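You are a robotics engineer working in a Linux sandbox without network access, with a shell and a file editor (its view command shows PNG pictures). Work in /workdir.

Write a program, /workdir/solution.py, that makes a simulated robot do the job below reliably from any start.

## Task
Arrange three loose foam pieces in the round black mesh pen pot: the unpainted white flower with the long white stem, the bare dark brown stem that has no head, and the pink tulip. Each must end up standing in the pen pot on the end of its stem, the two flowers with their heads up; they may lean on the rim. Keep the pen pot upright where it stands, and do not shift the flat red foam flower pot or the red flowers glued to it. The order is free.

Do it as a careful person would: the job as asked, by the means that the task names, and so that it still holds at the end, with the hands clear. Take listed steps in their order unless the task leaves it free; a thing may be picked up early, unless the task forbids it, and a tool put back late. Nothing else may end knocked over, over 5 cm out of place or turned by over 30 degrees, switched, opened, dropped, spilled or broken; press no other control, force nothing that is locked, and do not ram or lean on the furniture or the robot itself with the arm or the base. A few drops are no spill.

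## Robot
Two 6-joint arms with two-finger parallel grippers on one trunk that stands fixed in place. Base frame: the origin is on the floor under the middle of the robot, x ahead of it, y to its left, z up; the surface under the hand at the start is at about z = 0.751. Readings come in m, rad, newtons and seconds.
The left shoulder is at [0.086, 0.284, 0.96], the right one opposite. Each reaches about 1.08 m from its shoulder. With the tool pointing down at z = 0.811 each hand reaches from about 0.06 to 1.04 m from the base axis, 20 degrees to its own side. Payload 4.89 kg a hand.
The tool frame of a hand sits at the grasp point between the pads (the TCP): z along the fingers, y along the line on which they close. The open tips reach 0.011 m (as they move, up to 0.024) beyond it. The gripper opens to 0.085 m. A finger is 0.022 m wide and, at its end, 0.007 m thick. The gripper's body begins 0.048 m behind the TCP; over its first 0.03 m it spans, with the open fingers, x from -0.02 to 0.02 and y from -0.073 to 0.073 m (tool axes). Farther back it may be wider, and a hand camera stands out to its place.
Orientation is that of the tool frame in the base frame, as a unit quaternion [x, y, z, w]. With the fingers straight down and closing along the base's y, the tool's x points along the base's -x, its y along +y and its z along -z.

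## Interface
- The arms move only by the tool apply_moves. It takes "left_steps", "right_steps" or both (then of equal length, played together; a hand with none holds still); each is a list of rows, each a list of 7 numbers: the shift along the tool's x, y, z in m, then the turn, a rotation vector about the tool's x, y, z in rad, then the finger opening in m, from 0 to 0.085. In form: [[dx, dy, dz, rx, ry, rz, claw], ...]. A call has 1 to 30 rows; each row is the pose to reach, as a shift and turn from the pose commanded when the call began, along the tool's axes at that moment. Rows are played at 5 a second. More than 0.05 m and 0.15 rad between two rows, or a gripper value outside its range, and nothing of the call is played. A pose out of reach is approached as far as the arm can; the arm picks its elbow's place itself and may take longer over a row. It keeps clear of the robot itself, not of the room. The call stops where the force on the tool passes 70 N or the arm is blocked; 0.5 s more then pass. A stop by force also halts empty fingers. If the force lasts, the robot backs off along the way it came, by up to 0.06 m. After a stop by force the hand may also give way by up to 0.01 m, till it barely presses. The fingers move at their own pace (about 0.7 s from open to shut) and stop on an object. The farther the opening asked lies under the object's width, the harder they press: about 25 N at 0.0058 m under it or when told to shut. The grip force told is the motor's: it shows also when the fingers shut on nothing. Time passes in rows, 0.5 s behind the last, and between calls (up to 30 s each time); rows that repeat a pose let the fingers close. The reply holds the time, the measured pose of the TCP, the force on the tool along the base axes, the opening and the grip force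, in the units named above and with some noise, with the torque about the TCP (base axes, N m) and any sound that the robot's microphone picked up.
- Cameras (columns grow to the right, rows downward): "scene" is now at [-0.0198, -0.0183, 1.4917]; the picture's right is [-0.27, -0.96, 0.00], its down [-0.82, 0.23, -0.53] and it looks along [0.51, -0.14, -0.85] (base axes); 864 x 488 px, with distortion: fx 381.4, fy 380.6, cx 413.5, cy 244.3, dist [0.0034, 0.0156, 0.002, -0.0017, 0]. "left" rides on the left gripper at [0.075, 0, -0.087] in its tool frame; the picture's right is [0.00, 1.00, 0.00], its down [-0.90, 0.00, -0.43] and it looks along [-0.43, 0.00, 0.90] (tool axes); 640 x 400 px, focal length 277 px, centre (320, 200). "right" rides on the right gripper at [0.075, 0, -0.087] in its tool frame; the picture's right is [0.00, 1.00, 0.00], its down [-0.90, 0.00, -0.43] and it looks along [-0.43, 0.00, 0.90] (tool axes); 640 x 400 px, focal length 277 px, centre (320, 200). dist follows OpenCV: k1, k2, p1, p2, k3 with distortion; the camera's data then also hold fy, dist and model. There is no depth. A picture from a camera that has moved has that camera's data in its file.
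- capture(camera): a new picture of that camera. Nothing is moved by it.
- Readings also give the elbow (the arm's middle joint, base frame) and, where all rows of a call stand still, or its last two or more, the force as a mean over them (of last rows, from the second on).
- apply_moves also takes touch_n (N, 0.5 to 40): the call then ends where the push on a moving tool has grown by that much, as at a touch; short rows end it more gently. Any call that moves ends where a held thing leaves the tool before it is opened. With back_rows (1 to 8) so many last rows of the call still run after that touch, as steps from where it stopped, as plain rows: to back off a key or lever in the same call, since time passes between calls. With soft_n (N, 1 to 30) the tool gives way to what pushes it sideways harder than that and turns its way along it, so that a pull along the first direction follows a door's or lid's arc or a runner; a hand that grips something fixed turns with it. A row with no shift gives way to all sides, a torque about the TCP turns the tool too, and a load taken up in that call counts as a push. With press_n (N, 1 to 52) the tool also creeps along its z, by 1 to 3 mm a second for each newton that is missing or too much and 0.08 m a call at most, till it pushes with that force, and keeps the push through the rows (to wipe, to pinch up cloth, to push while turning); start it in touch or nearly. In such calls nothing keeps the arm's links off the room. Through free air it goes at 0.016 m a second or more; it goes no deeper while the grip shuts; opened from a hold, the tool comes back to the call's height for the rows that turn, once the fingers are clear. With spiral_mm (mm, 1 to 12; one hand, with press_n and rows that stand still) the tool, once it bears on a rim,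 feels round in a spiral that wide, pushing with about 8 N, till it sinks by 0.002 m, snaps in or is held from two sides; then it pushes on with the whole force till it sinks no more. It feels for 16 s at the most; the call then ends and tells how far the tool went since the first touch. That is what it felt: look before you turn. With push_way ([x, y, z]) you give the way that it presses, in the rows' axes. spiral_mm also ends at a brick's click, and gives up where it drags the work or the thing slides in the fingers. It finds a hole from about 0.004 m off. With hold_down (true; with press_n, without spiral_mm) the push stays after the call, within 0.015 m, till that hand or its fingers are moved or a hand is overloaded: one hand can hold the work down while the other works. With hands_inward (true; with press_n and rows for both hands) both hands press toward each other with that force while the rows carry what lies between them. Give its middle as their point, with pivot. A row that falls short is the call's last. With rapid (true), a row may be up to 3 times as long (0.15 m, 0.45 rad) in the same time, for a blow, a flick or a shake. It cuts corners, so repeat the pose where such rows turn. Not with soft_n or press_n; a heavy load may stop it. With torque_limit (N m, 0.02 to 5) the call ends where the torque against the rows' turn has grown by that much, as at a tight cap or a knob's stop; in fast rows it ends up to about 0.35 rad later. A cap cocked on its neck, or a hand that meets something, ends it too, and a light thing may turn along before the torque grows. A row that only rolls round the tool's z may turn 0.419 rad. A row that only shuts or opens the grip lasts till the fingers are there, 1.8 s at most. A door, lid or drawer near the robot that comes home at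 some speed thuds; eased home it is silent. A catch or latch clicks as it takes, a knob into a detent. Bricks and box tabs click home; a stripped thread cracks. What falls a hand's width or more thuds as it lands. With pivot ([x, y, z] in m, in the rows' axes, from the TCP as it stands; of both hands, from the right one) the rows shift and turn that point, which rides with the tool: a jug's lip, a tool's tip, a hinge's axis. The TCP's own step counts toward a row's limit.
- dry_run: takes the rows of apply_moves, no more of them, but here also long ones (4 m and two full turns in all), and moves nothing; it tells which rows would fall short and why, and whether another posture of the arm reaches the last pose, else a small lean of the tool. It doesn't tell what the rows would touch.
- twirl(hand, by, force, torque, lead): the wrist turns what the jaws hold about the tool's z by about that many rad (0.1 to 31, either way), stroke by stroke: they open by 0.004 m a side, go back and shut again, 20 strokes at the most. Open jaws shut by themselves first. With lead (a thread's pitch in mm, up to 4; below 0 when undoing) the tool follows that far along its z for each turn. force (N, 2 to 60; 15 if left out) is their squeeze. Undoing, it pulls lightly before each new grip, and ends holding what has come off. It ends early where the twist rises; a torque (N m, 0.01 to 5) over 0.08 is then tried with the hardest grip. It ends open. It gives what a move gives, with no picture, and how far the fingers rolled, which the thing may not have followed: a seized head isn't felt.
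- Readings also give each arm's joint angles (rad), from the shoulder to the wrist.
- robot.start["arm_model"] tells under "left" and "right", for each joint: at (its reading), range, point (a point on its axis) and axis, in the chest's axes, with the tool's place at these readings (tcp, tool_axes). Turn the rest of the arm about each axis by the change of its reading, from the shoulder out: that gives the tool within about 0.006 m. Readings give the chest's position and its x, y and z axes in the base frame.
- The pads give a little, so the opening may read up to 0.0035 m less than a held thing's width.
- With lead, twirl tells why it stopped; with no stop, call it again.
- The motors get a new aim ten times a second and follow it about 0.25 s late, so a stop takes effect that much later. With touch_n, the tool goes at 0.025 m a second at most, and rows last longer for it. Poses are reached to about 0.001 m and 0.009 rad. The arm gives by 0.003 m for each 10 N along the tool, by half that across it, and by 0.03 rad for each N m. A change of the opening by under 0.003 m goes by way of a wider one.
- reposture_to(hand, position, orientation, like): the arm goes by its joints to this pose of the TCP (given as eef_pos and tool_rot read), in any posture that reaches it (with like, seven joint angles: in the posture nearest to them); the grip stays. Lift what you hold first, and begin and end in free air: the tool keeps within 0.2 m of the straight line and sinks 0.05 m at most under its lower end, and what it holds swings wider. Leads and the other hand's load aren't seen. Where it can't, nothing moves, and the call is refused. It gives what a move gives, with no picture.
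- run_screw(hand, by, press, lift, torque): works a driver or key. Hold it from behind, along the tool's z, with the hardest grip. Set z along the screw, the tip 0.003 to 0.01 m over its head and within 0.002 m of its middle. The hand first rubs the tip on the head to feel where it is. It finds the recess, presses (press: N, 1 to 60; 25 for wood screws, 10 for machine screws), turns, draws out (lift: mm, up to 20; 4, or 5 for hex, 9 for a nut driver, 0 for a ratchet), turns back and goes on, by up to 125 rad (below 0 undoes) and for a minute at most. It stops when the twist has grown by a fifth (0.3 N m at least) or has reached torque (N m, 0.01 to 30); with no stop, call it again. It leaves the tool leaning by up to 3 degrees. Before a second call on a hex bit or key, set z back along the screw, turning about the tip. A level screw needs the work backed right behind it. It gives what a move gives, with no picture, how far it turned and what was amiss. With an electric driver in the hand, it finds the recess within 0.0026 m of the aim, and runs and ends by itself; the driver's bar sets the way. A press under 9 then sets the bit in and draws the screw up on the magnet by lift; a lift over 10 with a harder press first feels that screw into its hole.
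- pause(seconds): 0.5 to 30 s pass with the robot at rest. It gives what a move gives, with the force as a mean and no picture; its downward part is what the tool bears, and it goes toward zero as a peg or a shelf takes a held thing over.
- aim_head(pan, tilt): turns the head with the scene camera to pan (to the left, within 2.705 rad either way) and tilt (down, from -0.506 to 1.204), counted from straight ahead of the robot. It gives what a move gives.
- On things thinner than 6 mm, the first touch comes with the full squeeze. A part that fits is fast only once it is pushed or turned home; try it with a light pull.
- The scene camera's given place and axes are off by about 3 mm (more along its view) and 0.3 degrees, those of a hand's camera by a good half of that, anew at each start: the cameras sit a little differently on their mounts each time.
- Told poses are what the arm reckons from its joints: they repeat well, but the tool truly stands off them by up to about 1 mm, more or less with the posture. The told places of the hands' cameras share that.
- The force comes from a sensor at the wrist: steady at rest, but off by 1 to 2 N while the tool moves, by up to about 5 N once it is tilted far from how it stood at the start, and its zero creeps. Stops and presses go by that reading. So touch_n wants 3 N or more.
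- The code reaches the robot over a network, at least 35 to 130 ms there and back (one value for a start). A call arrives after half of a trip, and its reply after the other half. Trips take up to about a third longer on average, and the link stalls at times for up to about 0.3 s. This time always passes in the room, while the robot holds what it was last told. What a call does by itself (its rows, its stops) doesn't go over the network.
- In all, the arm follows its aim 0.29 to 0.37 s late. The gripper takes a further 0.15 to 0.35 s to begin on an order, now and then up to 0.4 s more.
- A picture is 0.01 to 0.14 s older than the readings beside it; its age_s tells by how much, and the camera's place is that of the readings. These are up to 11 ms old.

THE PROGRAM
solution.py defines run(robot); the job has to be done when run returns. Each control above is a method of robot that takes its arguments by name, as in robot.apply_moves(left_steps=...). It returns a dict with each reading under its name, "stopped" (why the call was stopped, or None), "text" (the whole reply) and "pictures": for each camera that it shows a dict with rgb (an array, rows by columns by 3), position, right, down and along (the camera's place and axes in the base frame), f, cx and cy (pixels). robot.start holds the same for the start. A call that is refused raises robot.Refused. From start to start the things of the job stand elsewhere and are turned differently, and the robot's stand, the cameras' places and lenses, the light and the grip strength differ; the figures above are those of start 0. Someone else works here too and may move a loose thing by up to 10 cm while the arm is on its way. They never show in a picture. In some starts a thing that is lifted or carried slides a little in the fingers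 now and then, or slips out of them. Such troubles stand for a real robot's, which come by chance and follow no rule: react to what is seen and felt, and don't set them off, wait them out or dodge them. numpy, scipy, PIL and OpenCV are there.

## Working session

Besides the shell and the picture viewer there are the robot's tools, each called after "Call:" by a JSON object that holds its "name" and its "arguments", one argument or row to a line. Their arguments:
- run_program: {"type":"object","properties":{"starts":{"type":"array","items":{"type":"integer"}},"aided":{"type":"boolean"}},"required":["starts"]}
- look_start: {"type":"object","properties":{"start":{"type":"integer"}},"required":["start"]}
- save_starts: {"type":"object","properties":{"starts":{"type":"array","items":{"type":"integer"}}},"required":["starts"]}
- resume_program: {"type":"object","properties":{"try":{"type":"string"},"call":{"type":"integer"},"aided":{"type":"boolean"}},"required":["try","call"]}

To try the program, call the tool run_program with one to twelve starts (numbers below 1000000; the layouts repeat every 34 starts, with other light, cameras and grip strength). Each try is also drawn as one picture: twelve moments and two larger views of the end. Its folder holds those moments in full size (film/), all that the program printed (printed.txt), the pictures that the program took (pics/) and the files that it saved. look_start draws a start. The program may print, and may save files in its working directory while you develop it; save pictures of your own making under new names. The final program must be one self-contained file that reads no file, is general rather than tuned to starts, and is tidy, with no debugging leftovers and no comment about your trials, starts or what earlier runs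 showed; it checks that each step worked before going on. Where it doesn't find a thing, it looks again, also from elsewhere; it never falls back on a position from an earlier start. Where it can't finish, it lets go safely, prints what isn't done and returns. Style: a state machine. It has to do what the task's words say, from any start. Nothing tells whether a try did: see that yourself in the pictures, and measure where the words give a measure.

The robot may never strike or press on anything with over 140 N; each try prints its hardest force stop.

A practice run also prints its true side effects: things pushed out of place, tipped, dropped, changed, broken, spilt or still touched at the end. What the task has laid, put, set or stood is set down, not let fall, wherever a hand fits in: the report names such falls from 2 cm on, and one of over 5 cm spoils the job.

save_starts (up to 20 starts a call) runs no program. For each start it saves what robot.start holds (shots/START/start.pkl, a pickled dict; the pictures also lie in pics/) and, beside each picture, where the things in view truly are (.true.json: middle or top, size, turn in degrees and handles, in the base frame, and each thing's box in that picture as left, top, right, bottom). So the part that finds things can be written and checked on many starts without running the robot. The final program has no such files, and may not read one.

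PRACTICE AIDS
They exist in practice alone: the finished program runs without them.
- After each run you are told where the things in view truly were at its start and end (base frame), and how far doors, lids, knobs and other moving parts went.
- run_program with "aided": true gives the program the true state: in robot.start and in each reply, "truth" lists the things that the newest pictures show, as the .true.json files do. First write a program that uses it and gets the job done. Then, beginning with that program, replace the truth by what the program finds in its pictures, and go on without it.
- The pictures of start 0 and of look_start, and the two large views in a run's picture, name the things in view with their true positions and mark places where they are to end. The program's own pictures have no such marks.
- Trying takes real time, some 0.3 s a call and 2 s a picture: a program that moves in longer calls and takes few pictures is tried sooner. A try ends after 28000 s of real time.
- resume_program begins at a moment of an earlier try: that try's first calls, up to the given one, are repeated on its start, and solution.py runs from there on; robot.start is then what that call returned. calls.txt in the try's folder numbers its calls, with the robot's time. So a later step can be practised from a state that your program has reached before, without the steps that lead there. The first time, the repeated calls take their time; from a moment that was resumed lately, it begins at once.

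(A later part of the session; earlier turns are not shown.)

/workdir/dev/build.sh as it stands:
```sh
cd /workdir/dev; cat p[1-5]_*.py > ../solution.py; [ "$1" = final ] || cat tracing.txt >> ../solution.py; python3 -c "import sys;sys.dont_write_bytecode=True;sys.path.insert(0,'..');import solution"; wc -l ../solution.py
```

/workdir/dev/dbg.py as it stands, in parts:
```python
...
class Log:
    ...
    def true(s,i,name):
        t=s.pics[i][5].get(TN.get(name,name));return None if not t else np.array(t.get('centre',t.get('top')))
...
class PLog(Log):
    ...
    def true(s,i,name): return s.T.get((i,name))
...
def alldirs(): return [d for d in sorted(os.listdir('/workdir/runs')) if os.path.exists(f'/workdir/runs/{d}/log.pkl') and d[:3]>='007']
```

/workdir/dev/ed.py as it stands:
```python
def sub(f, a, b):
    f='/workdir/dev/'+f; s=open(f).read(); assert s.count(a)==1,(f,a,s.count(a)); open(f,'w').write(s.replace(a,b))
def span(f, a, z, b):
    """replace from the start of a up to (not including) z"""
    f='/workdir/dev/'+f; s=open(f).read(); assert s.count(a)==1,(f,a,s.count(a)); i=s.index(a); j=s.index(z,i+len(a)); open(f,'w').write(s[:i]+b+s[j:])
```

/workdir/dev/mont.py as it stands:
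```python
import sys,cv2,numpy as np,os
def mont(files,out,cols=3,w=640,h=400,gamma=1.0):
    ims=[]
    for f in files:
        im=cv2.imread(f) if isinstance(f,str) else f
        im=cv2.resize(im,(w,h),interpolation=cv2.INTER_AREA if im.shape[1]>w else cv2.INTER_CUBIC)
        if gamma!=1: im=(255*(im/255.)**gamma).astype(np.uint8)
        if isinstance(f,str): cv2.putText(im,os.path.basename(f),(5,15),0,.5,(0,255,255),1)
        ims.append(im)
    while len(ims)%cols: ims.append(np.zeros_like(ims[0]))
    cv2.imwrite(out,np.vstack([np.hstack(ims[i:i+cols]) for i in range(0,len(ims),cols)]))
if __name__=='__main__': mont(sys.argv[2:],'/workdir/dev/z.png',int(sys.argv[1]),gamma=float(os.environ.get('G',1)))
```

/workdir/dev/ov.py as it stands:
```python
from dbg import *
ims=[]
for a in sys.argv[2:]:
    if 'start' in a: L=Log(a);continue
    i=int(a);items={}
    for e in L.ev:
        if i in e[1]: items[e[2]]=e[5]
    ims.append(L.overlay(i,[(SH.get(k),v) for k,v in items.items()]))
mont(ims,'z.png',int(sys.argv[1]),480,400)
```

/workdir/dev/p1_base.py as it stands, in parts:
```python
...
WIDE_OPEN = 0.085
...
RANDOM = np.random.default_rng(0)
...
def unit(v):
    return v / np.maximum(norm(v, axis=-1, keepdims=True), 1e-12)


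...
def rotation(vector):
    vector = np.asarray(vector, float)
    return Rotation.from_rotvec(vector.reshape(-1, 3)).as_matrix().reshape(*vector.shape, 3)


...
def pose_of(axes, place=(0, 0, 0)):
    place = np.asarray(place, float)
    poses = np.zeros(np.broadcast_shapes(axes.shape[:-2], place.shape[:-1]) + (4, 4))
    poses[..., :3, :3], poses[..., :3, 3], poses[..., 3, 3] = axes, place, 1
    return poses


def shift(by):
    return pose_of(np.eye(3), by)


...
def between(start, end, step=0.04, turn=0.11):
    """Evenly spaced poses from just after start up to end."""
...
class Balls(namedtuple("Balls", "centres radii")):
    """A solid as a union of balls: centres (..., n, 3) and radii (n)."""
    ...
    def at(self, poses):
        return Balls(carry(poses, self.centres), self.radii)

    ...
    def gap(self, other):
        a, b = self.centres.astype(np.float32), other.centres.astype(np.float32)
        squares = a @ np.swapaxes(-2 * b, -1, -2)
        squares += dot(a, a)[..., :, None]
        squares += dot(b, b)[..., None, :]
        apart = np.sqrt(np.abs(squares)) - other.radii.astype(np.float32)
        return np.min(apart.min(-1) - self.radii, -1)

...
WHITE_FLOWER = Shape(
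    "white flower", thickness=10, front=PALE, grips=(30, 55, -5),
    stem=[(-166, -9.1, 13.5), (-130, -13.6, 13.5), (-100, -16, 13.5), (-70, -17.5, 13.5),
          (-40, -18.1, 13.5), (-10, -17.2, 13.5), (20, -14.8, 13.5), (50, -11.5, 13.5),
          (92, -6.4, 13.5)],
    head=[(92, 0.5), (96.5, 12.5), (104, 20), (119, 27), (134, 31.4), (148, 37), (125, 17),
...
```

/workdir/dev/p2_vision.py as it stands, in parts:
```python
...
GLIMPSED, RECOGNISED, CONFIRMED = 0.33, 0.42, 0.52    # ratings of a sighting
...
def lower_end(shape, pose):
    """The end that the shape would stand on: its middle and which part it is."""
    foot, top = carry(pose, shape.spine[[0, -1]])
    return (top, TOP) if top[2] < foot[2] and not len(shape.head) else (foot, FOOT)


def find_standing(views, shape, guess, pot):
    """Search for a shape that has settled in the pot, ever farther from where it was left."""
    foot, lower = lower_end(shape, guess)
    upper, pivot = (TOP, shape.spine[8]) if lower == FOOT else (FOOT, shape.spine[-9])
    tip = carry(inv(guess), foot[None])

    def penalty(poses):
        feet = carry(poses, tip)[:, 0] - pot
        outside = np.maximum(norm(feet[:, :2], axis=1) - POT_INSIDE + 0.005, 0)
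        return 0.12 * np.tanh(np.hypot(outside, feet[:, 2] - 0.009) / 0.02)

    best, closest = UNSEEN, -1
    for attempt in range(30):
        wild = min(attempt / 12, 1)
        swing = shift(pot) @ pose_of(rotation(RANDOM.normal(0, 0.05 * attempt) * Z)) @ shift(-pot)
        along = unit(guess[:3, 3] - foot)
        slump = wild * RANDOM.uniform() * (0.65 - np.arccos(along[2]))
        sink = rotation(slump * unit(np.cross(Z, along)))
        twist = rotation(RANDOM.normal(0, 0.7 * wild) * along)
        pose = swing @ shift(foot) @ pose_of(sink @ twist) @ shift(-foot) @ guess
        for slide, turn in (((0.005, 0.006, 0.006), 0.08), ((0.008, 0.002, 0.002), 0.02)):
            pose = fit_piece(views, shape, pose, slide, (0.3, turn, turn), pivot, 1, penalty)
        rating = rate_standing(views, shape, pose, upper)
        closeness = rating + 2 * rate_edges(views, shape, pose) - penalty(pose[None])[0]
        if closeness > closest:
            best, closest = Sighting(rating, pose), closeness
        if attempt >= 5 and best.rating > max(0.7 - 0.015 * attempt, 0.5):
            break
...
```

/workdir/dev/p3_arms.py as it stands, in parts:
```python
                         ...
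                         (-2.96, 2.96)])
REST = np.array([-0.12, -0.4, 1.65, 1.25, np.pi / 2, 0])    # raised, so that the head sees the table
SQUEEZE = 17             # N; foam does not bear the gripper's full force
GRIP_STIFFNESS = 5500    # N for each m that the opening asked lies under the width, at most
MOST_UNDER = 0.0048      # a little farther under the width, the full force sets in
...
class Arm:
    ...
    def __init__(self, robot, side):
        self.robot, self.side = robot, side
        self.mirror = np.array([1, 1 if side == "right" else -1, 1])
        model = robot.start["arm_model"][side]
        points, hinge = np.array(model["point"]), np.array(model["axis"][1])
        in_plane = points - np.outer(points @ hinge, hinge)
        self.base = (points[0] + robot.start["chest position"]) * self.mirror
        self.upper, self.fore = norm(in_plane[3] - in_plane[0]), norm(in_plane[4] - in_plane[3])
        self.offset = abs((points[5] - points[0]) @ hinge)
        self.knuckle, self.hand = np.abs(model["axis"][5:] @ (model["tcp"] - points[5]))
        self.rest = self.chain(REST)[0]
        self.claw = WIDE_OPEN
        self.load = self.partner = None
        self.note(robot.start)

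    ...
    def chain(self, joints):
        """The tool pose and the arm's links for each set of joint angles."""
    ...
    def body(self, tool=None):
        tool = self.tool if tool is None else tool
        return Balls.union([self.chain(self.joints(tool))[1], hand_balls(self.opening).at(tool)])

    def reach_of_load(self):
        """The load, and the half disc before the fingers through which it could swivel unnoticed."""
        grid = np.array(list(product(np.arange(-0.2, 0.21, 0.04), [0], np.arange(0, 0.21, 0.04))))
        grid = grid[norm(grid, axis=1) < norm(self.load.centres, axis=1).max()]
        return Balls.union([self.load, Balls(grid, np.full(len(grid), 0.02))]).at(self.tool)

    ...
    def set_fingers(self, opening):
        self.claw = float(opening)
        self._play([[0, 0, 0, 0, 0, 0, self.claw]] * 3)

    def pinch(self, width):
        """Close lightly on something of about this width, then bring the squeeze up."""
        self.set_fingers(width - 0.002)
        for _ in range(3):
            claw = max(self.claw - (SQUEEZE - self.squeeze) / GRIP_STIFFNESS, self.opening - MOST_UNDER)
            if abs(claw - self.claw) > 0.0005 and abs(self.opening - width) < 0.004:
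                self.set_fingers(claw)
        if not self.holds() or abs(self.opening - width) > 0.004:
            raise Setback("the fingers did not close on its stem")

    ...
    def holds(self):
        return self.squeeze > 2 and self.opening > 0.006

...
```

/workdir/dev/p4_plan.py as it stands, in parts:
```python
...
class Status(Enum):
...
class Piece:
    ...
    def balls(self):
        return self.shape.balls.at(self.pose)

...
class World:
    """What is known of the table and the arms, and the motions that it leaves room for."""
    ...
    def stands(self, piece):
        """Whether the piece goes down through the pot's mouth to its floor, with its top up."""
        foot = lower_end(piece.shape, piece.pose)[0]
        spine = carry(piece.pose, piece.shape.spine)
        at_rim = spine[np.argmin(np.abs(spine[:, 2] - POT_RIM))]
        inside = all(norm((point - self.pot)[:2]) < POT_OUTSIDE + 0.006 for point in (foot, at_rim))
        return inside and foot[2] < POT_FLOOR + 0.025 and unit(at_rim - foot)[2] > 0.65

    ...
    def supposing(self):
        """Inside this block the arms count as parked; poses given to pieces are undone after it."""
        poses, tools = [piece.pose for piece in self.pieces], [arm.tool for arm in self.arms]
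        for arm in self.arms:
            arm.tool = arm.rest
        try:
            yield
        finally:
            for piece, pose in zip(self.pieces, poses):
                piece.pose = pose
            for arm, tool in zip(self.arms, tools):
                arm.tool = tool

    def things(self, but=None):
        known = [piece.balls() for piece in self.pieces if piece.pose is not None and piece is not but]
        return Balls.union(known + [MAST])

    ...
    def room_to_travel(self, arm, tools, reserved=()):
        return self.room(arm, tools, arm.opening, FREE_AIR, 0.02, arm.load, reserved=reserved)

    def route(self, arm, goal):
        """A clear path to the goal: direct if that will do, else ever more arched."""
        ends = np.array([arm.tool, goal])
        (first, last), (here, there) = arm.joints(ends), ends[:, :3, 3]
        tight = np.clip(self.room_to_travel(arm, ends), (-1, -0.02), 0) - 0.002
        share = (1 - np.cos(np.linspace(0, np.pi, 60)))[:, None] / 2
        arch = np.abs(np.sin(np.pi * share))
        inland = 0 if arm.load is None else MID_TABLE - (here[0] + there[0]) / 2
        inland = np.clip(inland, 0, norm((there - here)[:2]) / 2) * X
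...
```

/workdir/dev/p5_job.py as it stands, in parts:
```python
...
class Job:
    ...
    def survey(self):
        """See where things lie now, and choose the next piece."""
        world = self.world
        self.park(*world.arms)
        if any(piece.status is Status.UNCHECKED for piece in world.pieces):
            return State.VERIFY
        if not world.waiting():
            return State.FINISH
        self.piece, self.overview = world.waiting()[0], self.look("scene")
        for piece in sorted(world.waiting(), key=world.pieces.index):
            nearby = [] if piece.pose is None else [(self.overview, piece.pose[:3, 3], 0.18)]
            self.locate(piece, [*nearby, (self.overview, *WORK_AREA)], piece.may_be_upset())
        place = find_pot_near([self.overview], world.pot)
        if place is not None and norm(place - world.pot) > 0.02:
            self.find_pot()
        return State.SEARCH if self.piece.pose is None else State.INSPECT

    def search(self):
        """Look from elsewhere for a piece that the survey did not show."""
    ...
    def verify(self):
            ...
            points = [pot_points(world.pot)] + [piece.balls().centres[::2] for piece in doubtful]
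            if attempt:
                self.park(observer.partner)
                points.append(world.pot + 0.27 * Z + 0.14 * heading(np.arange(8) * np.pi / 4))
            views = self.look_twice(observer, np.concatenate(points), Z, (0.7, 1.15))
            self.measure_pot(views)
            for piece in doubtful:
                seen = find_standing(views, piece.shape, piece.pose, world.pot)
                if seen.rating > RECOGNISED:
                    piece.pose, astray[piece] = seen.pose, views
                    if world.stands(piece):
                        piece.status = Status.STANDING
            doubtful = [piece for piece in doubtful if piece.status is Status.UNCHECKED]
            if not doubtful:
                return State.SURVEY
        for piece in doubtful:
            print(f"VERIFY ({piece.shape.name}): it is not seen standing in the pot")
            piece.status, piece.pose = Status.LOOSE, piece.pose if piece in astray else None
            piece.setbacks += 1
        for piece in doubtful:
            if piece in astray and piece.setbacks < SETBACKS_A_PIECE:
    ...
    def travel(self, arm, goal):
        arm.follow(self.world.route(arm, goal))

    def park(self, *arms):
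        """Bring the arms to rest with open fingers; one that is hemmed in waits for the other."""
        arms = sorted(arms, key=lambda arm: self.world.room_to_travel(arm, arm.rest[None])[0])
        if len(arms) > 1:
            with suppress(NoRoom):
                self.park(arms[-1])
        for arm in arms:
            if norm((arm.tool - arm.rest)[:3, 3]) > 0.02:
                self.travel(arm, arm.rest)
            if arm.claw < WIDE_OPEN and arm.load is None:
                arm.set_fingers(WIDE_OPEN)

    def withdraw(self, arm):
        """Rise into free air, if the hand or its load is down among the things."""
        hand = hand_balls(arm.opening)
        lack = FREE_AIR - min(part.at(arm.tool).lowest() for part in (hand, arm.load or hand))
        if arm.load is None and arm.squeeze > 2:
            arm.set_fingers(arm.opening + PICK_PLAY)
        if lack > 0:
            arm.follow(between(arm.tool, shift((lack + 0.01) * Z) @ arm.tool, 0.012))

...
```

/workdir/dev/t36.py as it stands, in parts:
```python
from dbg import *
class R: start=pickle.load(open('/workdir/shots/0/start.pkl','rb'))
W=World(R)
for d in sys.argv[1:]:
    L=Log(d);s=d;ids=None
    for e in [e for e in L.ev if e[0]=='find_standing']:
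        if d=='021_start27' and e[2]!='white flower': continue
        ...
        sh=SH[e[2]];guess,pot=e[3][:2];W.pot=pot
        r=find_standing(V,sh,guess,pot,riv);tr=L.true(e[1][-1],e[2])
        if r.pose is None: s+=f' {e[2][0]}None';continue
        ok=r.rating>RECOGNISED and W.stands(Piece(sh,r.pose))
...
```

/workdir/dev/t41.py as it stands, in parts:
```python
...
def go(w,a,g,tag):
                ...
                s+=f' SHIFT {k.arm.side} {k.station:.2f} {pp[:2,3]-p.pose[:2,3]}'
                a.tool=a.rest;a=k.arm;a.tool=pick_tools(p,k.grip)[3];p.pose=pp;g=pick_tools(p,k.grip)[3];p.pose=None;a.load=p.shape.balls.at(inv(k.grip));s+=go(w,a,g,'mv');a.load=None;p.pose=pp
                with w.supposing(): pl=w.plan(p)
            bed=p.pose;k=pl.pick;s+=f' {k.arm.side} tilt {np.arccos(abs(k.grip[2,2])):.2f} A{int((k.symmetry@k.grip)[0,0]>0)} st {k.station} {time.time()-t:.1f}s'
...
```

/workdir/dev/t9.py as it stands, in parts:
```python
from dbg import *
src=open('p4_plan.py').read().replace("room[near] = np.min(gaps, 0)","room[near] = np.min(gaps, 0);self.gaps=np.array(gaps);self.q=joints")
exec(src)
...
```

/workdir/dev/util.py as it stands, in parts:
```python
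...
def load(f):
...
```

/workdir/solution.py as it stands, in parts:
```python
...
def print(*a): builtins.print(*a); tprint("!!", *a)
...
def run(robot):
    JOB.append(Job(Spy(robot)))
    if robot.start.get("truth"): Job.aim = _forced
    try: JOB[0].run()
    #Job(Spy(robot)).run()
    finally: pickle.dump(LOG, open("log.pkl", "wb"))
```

```bash
cd /workdir/dev; export OMP_NUM_THREADS=1; python3 ov.py 3 026_start207 41 43 48; sed -n 49,53p ../runs/026_start207/calls.txt | cut -c1-160; grep -h -B6 -A7 "tilt 1.5\|== lay_down" ../runs/021_*/trace.txt ../runs/019_*/trace.txt | grep -E " o 0.0(09|10)" | cut -c1-70 | head -20
```

```text
49 159.8 s apply_moves
50 161.6 s apply_moves
51 163.3 s apply_moves
52 164.7 s apply_moves
53 166.6 s apply_moves
      #54 l 3 [0.4997, 0.2991, 0.7774] o 0.0095 4.4 F [0.1, 0.4, 0.7] 
      #55 l 3 [0.4997, 0.2991, 0.7774] o 0.0095 13.1 F [0.2, 0.3, 0.8]
      #56 l 3 [0.4997, 0.2991, 0.7774] o 0.0095 13.8 F [0.3, 0.3, 0.8]
      #57 l 12 [0.4979, 0.299, 0.9072] o 0.0095 13.9 F [0.1, 0.3, 0.2]
      #58 l 9 [0.4938, 0.3114, 0.9035] o 0.0095 13.2 F [-0.3, -1.7, 0.
      #59 l 10 [0.484, 0.3283, 0.8036] o 0.0095 13.5 F [-0.1, -1.6, 0.
      #60 l 11 [0.494, 0.3109, 0.7836] o 0.0095 12.5 F [-0.6, -1.1, 0.
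      #32 l 3 [0.4437, 0.2906, 0.7779] o 0.0097 25.1 F [-0.3, 1.3, 1.1
      #33 l 3 [0.4437, 0.2906, 0.7779] o 0.0101 0.0 F [-0.2, 0.9, 1.2]
      #34 l 3 [0.4437, 0.2906, 0.7779] o 0.0097 16.9 F [0.3, 0.6, 0.6]
      #35 l 12 [0.444, 0.2917, 0.9075] o 0.0097 16.4 F [0.2, 0.6, -1.0
      #36 l 9 [0.4446, 0.2769, 0.9035] o 0.0097 16.7 F [-1.7, 1.1, 1.0
      #37 l 10 [0.4465, 0.2587, 0.8049] o 0.0097 17.3 F [-1.2, 0.9, 0.
      #38 l 11 [0.4448, 0.2761, 0.7829] o 0.0097 16.8 F [-1.5, 0.6, 0.
      #54 l 3 [0.4448, 0.2959, 0.7779] o 0.0097 9.7 F [0.5, 0.7, 0.2] 
      #55 l 3 [0.4448, 0.2959, 0.7779] o 0.0097 25.6 F [0.0, 0.5, 0.4]
      #56 l 3 [0.4448, 0.2959, 0.778] o 0.0097 4.9 F [0.1, 0.4, 0.2] q
      #57 l 3 [0.4448, 0.2959, 0.778] o 0.0097 24.9 F [0.6, 0.3, 0.4] 
      #58 l 12 [0.4445, 0.2968, 0.9076] o 0.0097 24.5 F [-0.7, 0.3, -0
      #59 l 9 [0.4457, 0.2818, 0.9033] o 0.0097 25.0 F [-0.5, 0.7, 0.9
```

View /workdir/dev/z.png

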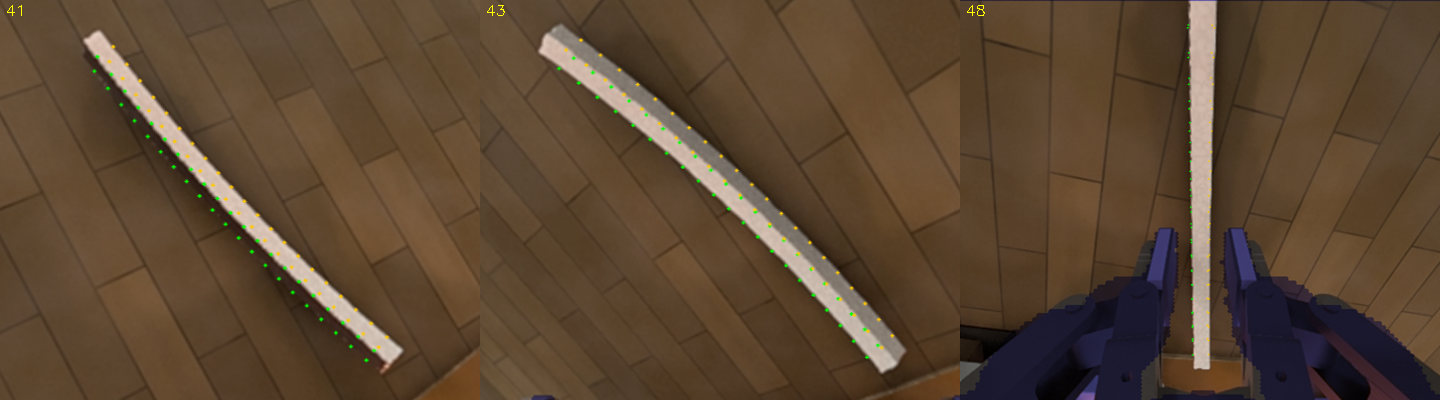

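```bash
cd /workdir/dev; export OMP_NUM_THREADS=1; cat > e.py <<'E'
from ed import *
span('p3_arms.py','        for _ in range(3):\n            claw','        if not self.holds() or abs','''        for attempt in range(6):
            claw = max(self.claw - (SQUEEZE - self.squeeze) / GRIP_STIFFNESS, self.opening - MOST_UNDER)
            firm = abs(claw - self.claw) < 0.0005 or (attempt > 2 and self.squeeze > SQUEEZE / 2)
            if firm or abs(self.opening - width) > 0.004:
                break
            self.set_fingers(claw)
''')
sub('p5_job.py','''        """Rise into free air, if the hand or its load is down among the things."""''','''        """Free fingers that are shut without a load, and rise from among the things into free air."""''')
sub('p5_job.py','if arm.load is None and arm.squeeze > 2:','if arm.load is None and arm.claw < 0.02:')
E
python3 e.py; grep -B13 -A5 "LOWER (white flower): it has slid" ../runs/026_start220/trace.txt | sed -E 's/ +/ /g; s/([^0-9])0\.([0-9])/\1.\2/g' | cut -c1-140; grep -B9 -A4 "VERIFY (pink" ../runs/026_start34/trace.txt | grep -E "standing|plan" | sed -E 's/ +/ /g; s/([^0-9])0\.([0-9])/\1.\2/g' | cut -c1-200;  grep -E "standing.*pink" ../runs/026_start34/trace.txt | sed -E 's/ +/ /g; s/([^0-9])0\.([0-9])/\1.\2/g' | cut -c1-200
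```

```text
 #292 r 23 [.3959, .155, 1.2132] o .014 9.0 F [1.4, .0, 1.1] q [.698, .037, .0, 1.737, 2.538, 1.187, -.344] 
 #293 r 5 [.4364, .1311, 1.1046] o .014 8.8 F [1.8, -.5, 1.3] q [.557, .209, .0, 2.066, 3.306, .979, -.541] 
== aim t=900.7 cpu=327
 #294 l 17 [.5336, .3816, 1.0441] o .0853 .0 F [-.2, 1.1, -.7] q [-.52, .312, .0, 1.581, .922, .983, .419] 
 #296 l 13 [.5757, .2056, 1.0212] o .0853 .0 F [.3, 2.0, 1.5] q [.007, .539, .0, 1.208, .979, 1.246, 1.063] 
 find_pot_near [295, 297] [.436 .139 .75 ] [.308 .333] ERR [-3.5 .7]
 fit_held [295, 297, 298] white flower foot moved [-4.2 10.8 13. ] gain .27>.88 at [.434 .161 1.062] ax [-.06 -0. 1. ] n [-.2 -.98 -.02] ERR
 plan right tilt .48 A0 st .055 score 18.3 way 129 lean at [.408 .189 .909]
FORCED ODD STAND True
== lower t=908.9 cpu=331
 #299 r 5 [.3973, .1676, 1.0919] o .014 8.8 F [2.6, -1.2, .8] q [.63, .187, .0, 1.925, 2.826, .944, -.888] 
 find_pot_near [300] [.436 .138 .75 ] [.368] ERR [-3.1 .4]
 fit_held [300, 301] white flower foot moved [ .8 5.8 -3.4] gain .43>.86 at [.389 .187 1.041] ax [-.11 .17 .98] n [ .07 -.98 .18] ERR [ .5 -
!! LOWER (white flower): it has slid in the fingers
== recover t=913.9 cpu=332
== carry t=913.9 cpu=332
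!! CARRY (white flower): the left arm has no clear way
== recover t=913.9 cpu=334
== lay_down t=913.9 cpu=334
 find_standing [150, 152] pink tulip .39 at [.333 .167 .903] ax [-.31 .62 .72] n [-.94 -.32 -.12] ERR [ 6.9 -14.4 11.1] [[nan, .49, .7, .0], [nan, .44, .2, .02]] foot [ 22. -22. 9.] 25.9s
 find_standing [156, 158] pink tulip .44 at [.334 .166 .905] ax [-.29 .62 .73] n [-.9 -.43 .01] ERR [ 8.2 -15.1 12.9] [[nan, .64, .18, .07], [nan, .74, .53, .09]] foot [ 17. -22. 9.] 26.8s
!! VERIFY (pink tulip): it is not seen standing in the pot
 plan left tilt .45 A0 st -.018 score 22.7 way -13 lean at [.429 .109 .916]
 find_standing [145, 147] pink tulip .44 at [.327 .169 .906] ax [-.27 .6 .75] n [-.74 -.63 .24] ERR [ .8 -11.6 14.2] [[nan, .56, .23, .0], [nan, nan, .77, .58]] foot [ -2. -21. 8.] 23.4s
 find_standing [150, 152] pink tulip .39 at [.333 .167 .903] ax [-.31 .62 .72] n [-.94 -.32 -.12] ERR [ 6.9 -14.4 11.1] [[nan, .49, .7, .0], [nan, .44, .2, .02]] foot [ 22. -22. 9.] 25.9s
 find_standing [156, 158] pink tulip .44 at [.334 .166 .905] ax [-.29 .62 .73] n [-.9 -.43 .01] ERR [ 8.2 -15.1 12.9] [[nan, .64, .18, .07], [nan, .74, .53, .09]] foot [ 17. -22. 9.] 26.8s
 find_standing [196, 198] pink tulip .76 at [.325 .177 .894] ax [-.2 .48 .86] n [ .89 .45 -.04] ERR [-.8 -4.1 1.8] [[nan, nan, .7, .38], [nan, .75, .87, .62]] foot [ 12. -27. 9.] 3.9s
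 find_standing [259, 261] pink tulip .49 at [.327 .176 .889] ax [-.19 .5 .84] n [ .91 .41 -.04] ERR [ 2. -4.3 -2. ] [[nan, .17, .27, .0], [nan, .81, .32, .0]] foot [ 11. -33. 8.] 20.9s
```

```bash
cd /workdir/dev; export OMP_NUM_THREADS=1; cat > t42.py <<'E'
from dbg import *
class R: start=pickle.load(open('/workdir/shots/0/start.pkl','rb'))
w=World(R);L=Log('026_start220');P={p.shape.name:p for p in w.pieces}
for e in L.ev:
    if e[0]=='find_standing': P[e[2]].pose=e[5];P[e[2]].status=Status.STANDING
    if e[0]=='find_pot_near' and len(e[1])>1: w.pot=e[5]
    if e[0]=='fit_held': held=e[5]
l,r=w.arms;l.tool=l.chain(np.array([.007,.539,1.208,.979,1.246,1.063]))[0];r.tool=r.chain(np.array([.63,.187,1.925,2.826,.944,-.888]))[0];r.opening=.014
r.load=WHITE_FLOWER.balls.at(inv(r.tool)@held)
if __name__=='__main__':
    print(w.room_to_travel(l,np.array([l.tool,l.rest])))
    for t in [l.tool,*between(l.tool,l.rest)[::2],l.rest]:
        b=l.body(t);print(t[:3,3],np.array([b.gap(r.body()),b.gap(r.reach_of_load()),b.gap(r.load.at(r.tool)),b.gap(w.things())]))
E
python3 t42.py
```

```text
[-0.028 -0.03 ]
[0.575 0.205 1.021] [0.125 0.002 0.075 0.13 ]
[0.56  0.214 1.038] [0.113 0.03  0.1   0.129]
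[0.53  0.233 1.07 ] [0.087 0.072 0.102 0.13 ]
[0.5   0.251 1.103] [0.079 0.054 0.067 0.13 ]
[0.47  0.269 1.135] [0.083 0.037 0.05  0.13 ]
[0.44  0.287 1.168] [0.088 0.015 0.046 0.109]
[0.41  0.306 1.2  ] [0.114 0.012 0.036 0.095]
[0.38  0.324 1.233] [ 0.151 -0.     0.053  0.085]
[0.38  0.324 1.233] [ 0.151 -0.     0.053  0.085]
```

```bash
cd /workdir/dev; export OMP_NUM_THREADS=1 OPENBLAS_NUM_THREADS=1; cat > e.py <<'E'
from ed import *
sub('p3_arms.py','''REST = np.array([-0.12, -0.4, 1.65, 1.25, np.pi / 2, 0])    # raised, so that the head sees the table
''','''RESTS = np.array([(swing, -0.4, 1.65, 1.25, np.pi / 2, 0)    # raised, so that the head sees the table
                  for swing in (-0.12, -0.45, -0.8)])
''')
sub('p3_arms.py','self.rest = self.chain(REST)[0]','self.rests = self.chain(RESTS)[0]')
sub('p4_plan.py','arm.tool = arm.rest\n','arm.tool = arm.rests[0]\n')
sub('p4_plan.py','''    def route(self, arm, goal):''','''    def rest_for(self, arm):
        """The first rest pose that leaves room for the other hand's load, there and over the pot."""
        over_pot = [Balls(self.pot + [0.45 * Z], np.array([0.1]))] if arm.partner.load else []
        return arm.rests[np.argmax(np.minimum(self.room_to_travel(arm, arm.rests, over_pot), 0))]

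    def route(self, arm, goal):''')
span('p5_job.py','        arms = sorted(arms, key','            if arm.claw < WIDE_OPEN','''        world = self.world
        arms = sorted(arms, key=lambda arm: world.room_to_travel(arm, arm.rests)[0])
        if len(arms) > 1:
            with suppress(NoRoom):
                self.park(arms[-1])
        for arm in arms:
            rest = world.rest_for(arm)
            if norm((arm.tool - rest)[:3, 3]) > 0.02:
                self.travel(arm, rest)
''')
sub('p2_vision.py','twist = rotation(RANDOM.normal(0, 0.7 * wild) * along)','twist = rotation(RANDOM.normal(0, 0.06 * attempt) * along)')
sub('p5_job.py','''                if seen.rating > RECOGNISED:
                    piece.pose, astray[piece] = seen.pose, views
                    if world.stands(piece):
                        piece.status = Status.STANDING
''','''                if seen.rating > RECOGNISED and world.stands(Piece(piece.shape, seen.pose)):
                    piece.pose, piece.status = seen.pose, Status.STANDING
                elif seen.rating > CONFIRMED:
                    piece.pose, astray[piece] = seen.pose, views
''')
E
python3 e.py; bash build.sh
sed -i -E 's/go\(w,(\w),\w\.rest,/go(w,\1,w.rest_for(\1),/g; s/arm\.rest\[None\]/arm.rests/; s/\.rest\b([^_s])/.rests[0]\1/g; s/^(            )st=w.plan_stand\(p,k,pl.stand.way\)\n//' t8.py t41.py
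python3 - <<'E'
for f in('t8.py','t41.py'):
    s=open(f).read();s=s.replace("p.pose=None\n            st=w","p.pose=None;s+=go(w,o,w.rest_for(o),'aside')\n            st=w");open(f,'w').write(s)
E
python3 -c "
from t42 import *
print(w.room_to_travel(l,l.rests),[len(w.route(l,w.rest_for(l))) for _ in range(3)]);r.load=None;r.tool=r.rests[0];print(w.room_to_travel(l,l.rests),l.rests[:,:3,3])"
(timeout 540 python3 t41.py 7 0.04 > a.txt 2>&1 & timeout 540 python3 t41.py 10 0.04 > b.txt 2>&1; wait); wc -l a.txt b.txt;  cat a.txt b.txt | grep -oE "aside[0-9]+|FAIL.* " | sort | uniq -c; grep -E "ROUTE|Error" a.txt b.txt | cut -c1-220
```

```text
1777 ../solution.py
[-0.03   0.017  0.019] [11, 11, 11]
[0.035 0.017 0.019] [[0.38  0.324 1.233]
 [0.394 0.433 1.233]
 [0.37  0.547 1.233]]
   68 a.txt
   68 b.txt
  136 total
      1 FAIL no stand 2 AT ALL 
     90 aside1
      6 aside3
      6 aside4
```

```bash
cd /workdir/dev; export OMP_NUM_THREADS=1; cat > t43.py <<'E'
from dbg import *
for d in [d for d in alldirs() if d.startswith(sys.argv[1])]:
    L=Log(d);P=[(i,L.true(i,'pen pot')) for i in sorted(L.pics)];P=[p for p in P if p[1] is not None]
    print(d,[(a[0],b[0],round(norm((b[1]-a[1])[:2])*1000)) for a,b in zip(P,P[1:]) if norm((b[1]-a[1])[:2])>.0015])
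E
python3 t43.py 026; grep -E "^== (release|lay|grip)|slipped|#" ../runs/026_start220/trace.txt | grep -A1 -E "^==|slipped" | grep -v "^--" | cut -c1-22 | tr -s ' \n' ' ' | cut -c1-900; for s in 220 34 207 211; do grep -A7 "== lay_down" ../runs/026_start$s/trace.txt | grep -E "stopped" | sed -E 's/ +/ /g' | cut -c1-70; done
```

```text
026_start207 []
026_start211 [(137, 142, 2)]
026_start220 [(247, 249, 13)]
026_start34 []
== grip t=63.5 cpu=33 #20 l 9 [0.3912, == lay_down t=86.2 cpu #31 r 18 [0.3803 == grip t=161.8 cpu=66 #50 l 9 [0.3936, !! CARRY (brown stem): #57 l 18 [0.4615 == grip t=324.3 cpu=14 #90 r 9 [0.4485, == release t=423.7 cpu #135 r 9 [0.3825 == grip t=493.1 cpu=19 #160 l 9 [0.6644 == lay_down t=514.4 cp #171 r 19 [0.379 == grip t=597.6 cpu=23 #194 l 9 [0.6651 == release t=636.6 cpu #212 l 9 [0.4873 == grip t=731.8 cpu=29 #236 r 9 [0.369, == lay_down t=741.4 cp #240 r 11 [0.382 == grip t=792.7 cpu=30 #257 r 9 [0.4236 == lay_down t=820.9 cp #269 l 19 [0.380 == grip t=883.8 cpu=32 #288 r 9 [0.4281 == lay_down t=913.9 cp == lay_down t=913.9 cp == lay_down t=913.9 cp == lay_down t=913.9 cp == lay_down t=913.9 cp #302 r 27 [0.397 
 #302 r 27 [0.3971, 0.1678, 1.0519] o 0.014 8.6 F [2.6, -0.8, 1.2] q [
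 #33 l 22 [0.4918, 0.3353, 0.9391] o 0.0108 0.0 F [1.1, 0.1, -0.7] q [
!! SURVEY (brown stem): the left arm stopped short (stopped in row 1 (
 #107 l 11 [0.7169, -0.0076, 0.8296] o 0.0169 15.7 F [1.6, -1.5, 1.6] 
 #175 r 11 [0.3335, -0.3857, 0.7774] o 0.014 14.1 F [-2.1, -1.4, 1.7] 
```

```bash
cd /workdir/dev; export OMP_NUM_THREADS=1; grep -B4 -A22 "#236 " ../runs/026_start220/trace.txt | sed -E 's/ +/ /g; s/q \[[^]]*\]//; s/([^0-9])0\.([0-9])/\1.\2/g' | cut -c1-110; python3 -c "
from dbg import *
L=Log('026_start220');print([(i,L.true(i,'pen pot')[:2].tolist()) for i in sorted(L.pics) if 215<i<255])"
```

```text
 #234 r 9 [.3688, -.0208, .8057] o .0275 .0 F [.9, .8, .8]  
== check_unmoved t=731.8 cpu=291
 at [ .377 -.004 .755] ax [1. .03 0. ] n [ 0. -0. 1.] ERR [ 2. -0. -1.] [ nan .64 .98 .96]
== grip t=731.8 cpu=291
 #236 r 9 [.369, -.0213, .7759] o .0275 .1 F [.9, 1.1, 1.1]  
 #237 r 3 [.369, -.0213, .7759] o .0147 6.7 F [.5, 1.1, 1.2]  
 #238 r 3 [.369, -.0213, .7759] o .0145 11.5 F [.7, 1.1, 1.0]  
 #239 r 13 [.3693, -.0216, .9129] o .0145 11.5 F [.8, 1.2, .3]  
== lay_down t=741.4 cpu=291
 #240 r 11 [.3822, -.0117, .9137] o .0145 11.8 F [.9, .9, 1.2]  
 #241 r 11 [.3812, -.0123, .806] o .0145 11.8 F [.2, 1.3, 1.2]  
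 #242 r 11 [.3811, -.012, .7763] o .0145 11.3 F [.9, .4, 1.2]  
 #243 r 9 [.3811, -.012, .7763] o .028 .0 F [.6, .5, .5]  
 #244 r 11 [.381, -.0123, .9136] o .028 .1 F [.7, 1.1, .6]  
== survey t=755.5 cpu=291
 #245 r 13 [.38, -.3228, 1.2329] o .028 .0 F [1.5, 1.2, .3]  
 #246 r 3 [.3801, -.3227, 1.2328] o .0853 .0 F [1.5, .7, .7]  
 find_lying [247] white flower .80 at [ .4 -.005 .755] ax [ .58 -.81 -0. ] n [0. 0. 1.] ERR [1.7 1.6 0. ] [[.9
 find_pot_near [247] [.448 .131 .75 ] [.326] ERR [-.3 1.8]
== inspect t=760.9 cpu=297
 #248 r 13 [.5746, -.0294, .9451] o .0853 .0 F [.3, .2, .6]  
 #250 r 17 [.3765, -.0354, .9017] o .0853 .1 F [1.8, .6, .9]  
 find_lying [249, 251] white flower .70 at [ .396 -.007 .755] ax [ .58 -.82 0. ] n [-0. 0. 1.] ERR [-2. -.3 0.
== approach t=774.4 cpu=306
 #252 r 3 [.3767, -.0353, .9018] o .0275 .1 F [1.3, .9, .9]  
 #253 r 18 [.4223, -.0617, .915] o .0275 .1 F [1.7, -.3, .9]  
== check_unmoved t=789.8 cpu=307
[(217, [0.448, 0.129]), (221, [0.448, 0.129]), (223, [0.448, 0.129]), (226, [0.448, 0.129]), (228, [0.448, 0.129]), (230, [0.448, 0.129]), (233, [0.448, 0.129]), (235, [0.448, 0.129]), (247, [0.448, 0.129]), (249, [0.439, 0.138]), (251, [0.439, 0.138]), (254, [0.439, 0.138])]
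```

```bash
cd /workdir/dev; export OMP_NUM_THREADS=1; grep -E "standing.*(pink|\[21)|#248" ../runs/026_start220/trace.txt | sed -E 's/ +/ /g; s/([^0-9])0\.([0-9])/\1.\2/g' | cut -c1-190; python3 -c "
from t42 import *
print([(i,L.true(i,'pink tulip').tolist()) for i in (217,223,235,247,249,251)])
r.load=None;r.opening=.085;l.tool=l.rests[0]
q=np.array(eval(re.search(r'#248 .*q (\[.*?\])',open('../runs/026_start220/trace.txt').read())[1]))[[0,1,3,4,5,6]];g=r.chain(q)[0]
print(np.array([r.body(t).gap(P['pink tulip'].balls()) for t in between(r.rests[0],g)]))
"; python3 ov.py 3 026_start220 215 217 247
```

```text
 find_standing [215, 217] pink tulip .38 at [.471 .082 .919] ax [ .29 -.47 .83] n [.59 .77 .23] ERR [-26.4 24.3 26.8] [[nan, .49, .71, .6], [nan, .04, .19, .0]] foot [-6. 24. 10.] 21.3s
 find_standing [215, 217] brown stem .90 at [.413 .104 .853] ax [-.51 0. .86] n [-.67 .63 -.39] ERR [-3.4 -4.6 -.4] [[nan, .81, .87, .72], [nan, .9, .93, .86]] foot [ 21. -24. 8.] 1.9s
 find_standing [221, 223] pink tulip .51 at [.484 .095 .912] ax [ .29 -.51 .81] n [ .96 .14 -.25] ERR [-13.2 37.2 20. ] [[nan, .0, .36, .15], [nan, .66, .46, .3]] foot [-13. 30. 6.] 20.7s
 #248 r 13 [.5746, -.0294, .9451] o .0853 .0 F [.3, .2, .6] q [.314, .81, .0, .946, 1.005, 1.243, .44] 
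[(217, [0.497, 0.058, 0.892]), (223, [0.497, 0.058, 0.892]), (235, [0.497, 0.058, 0.892]), (247, [0.497, 0.058, 0.892]), (249, [0.505, 0.084, 0.891]), (251, [0.505, 0.084, 0.891])]
[0.312 0.275 0.238 0.201 0.165 0.128 0.092 0.059 0.035 0.03  0.042 0.032]
```

View /workdir/dev/z.png

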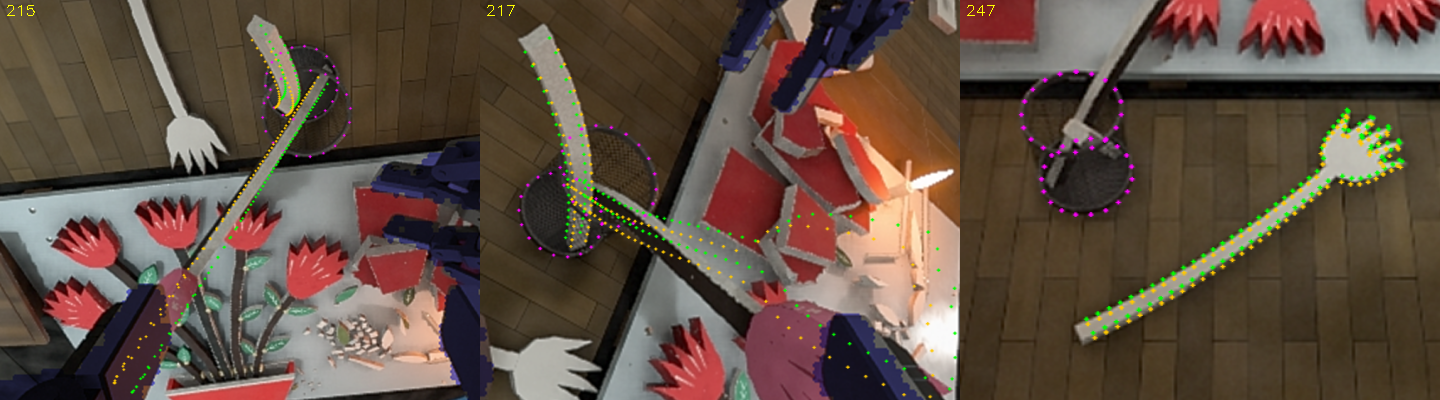

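```bash
cd /workdir/dev; export OMP_NUM_THREADS=1 OPENBLAS_NUM_THREADS=1; cat > e.py <<'E'
from ed import *
sub('p2_vision.py','''def find_standing(views''','''def rolled(shape, pose):
    """The pose of a leaning shape once it has rolled so that its bend hangs down."""
    foot, lower = lower_end(shape, pose)
    stance = shape.stance() @ shape.symmetries[lower]
    x, y, z = (pose @ inv(stance))[:3, 2]
    return pose_of(rotation(np.arctan2(y, x) * Z) @ rotation(np.arccos(min(z, 1)) * Y), foot) @ stance


def find_standing(views''')
sub('p2_vision.py','''        wild = min(attempt / 12, 1)
        swing = shift(pot)''','''        wild, start = min(attempt / 12, 1), rolled(shape, guess) if attempt % 2 else guess
        swing = shift(pot)''')
sub('p2_vision.py','along = unit(guess[:3, 3] - foot)','along = unit(start[:3, 3] - foot)')
sub('p2_vision.py','RANDOM.normal(0, 0.06 * attempt) * along','RANDOM.normal(0, (0.03 if attempt % 2 else 0.06) * attempt) * along')
sub('p2_vision.py','shift(-foot) @ guess','shift(-foot) @ start')
E
python3 e.py; bash build.sh; sed -i 's/guess,pot,riv)/guess,pot)/' t36.py
(timeout 570 python3 t36.py 026_start220 026_start34 021_start20 012_start22 012_start18 > a.txt 2>&1 & timeout 570 python3 t36.py 026_start211 012_start13 012_start25 012_start10 012_start5 012_start26 021_start3 021_start9 > b.txt 2>&1; wait); cat a.txt b.txt
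```

```text
1785 ../solution.py
026_start220 | b25X:309 | b16X:250 | b28X:252 | b67:6 | p75:4 b87:6 | p64:4
026_start34 | b90:6 | p68:5 b78:5 | p83:3 | p85:3 | p76:4 | p37X:9 w66:3 b84:5
021_start20 | b89:4 | p71:5 b68:4 | w34X:26
012_start22 | b64:5 | p64:3 b66:23 | p56:4 w69:2 b51:8
012_start18 | b88:5 | p38X:23 b58:4 | p42X:9 w75:10 b67:5
026_start211 | b63:7 | p80:4 b59:5 | p58:5 w49:3 b49:5 | b71:12
012_start13 | b74:4 | p51:5 b72:5 | p42X:1 w81:4 b66:4
012_start25 | b82:4 | p53:3 b71:4 | p54:2 w55:6 b44:11
012_start10 | b53:5 | p51:3 b45:5 | p44:7 w34X:2 b81:7 | w67:1
012_start5 | b74:4 | p69:4 b66:22 | p63:7 w60:2 b69:18
012_start26 | b70:5 | p57:4 b67:7 | p57:3 w83:5 b36X:6
021_start3 | b51:5 | p76:3 b76:5 | w0X:987 | w32X:1007 | w36X:987
021_start9 | b55:6 | p69:5 b86:4 | p60:4 w63:21 b94:6
```

```bash
cd /workdir/dev; sed -i 's/Job.aim = _forced/Arm.follow = _dropping/' tracing.txt; bash build.sh
```

```text
1785 ../solution.py
```

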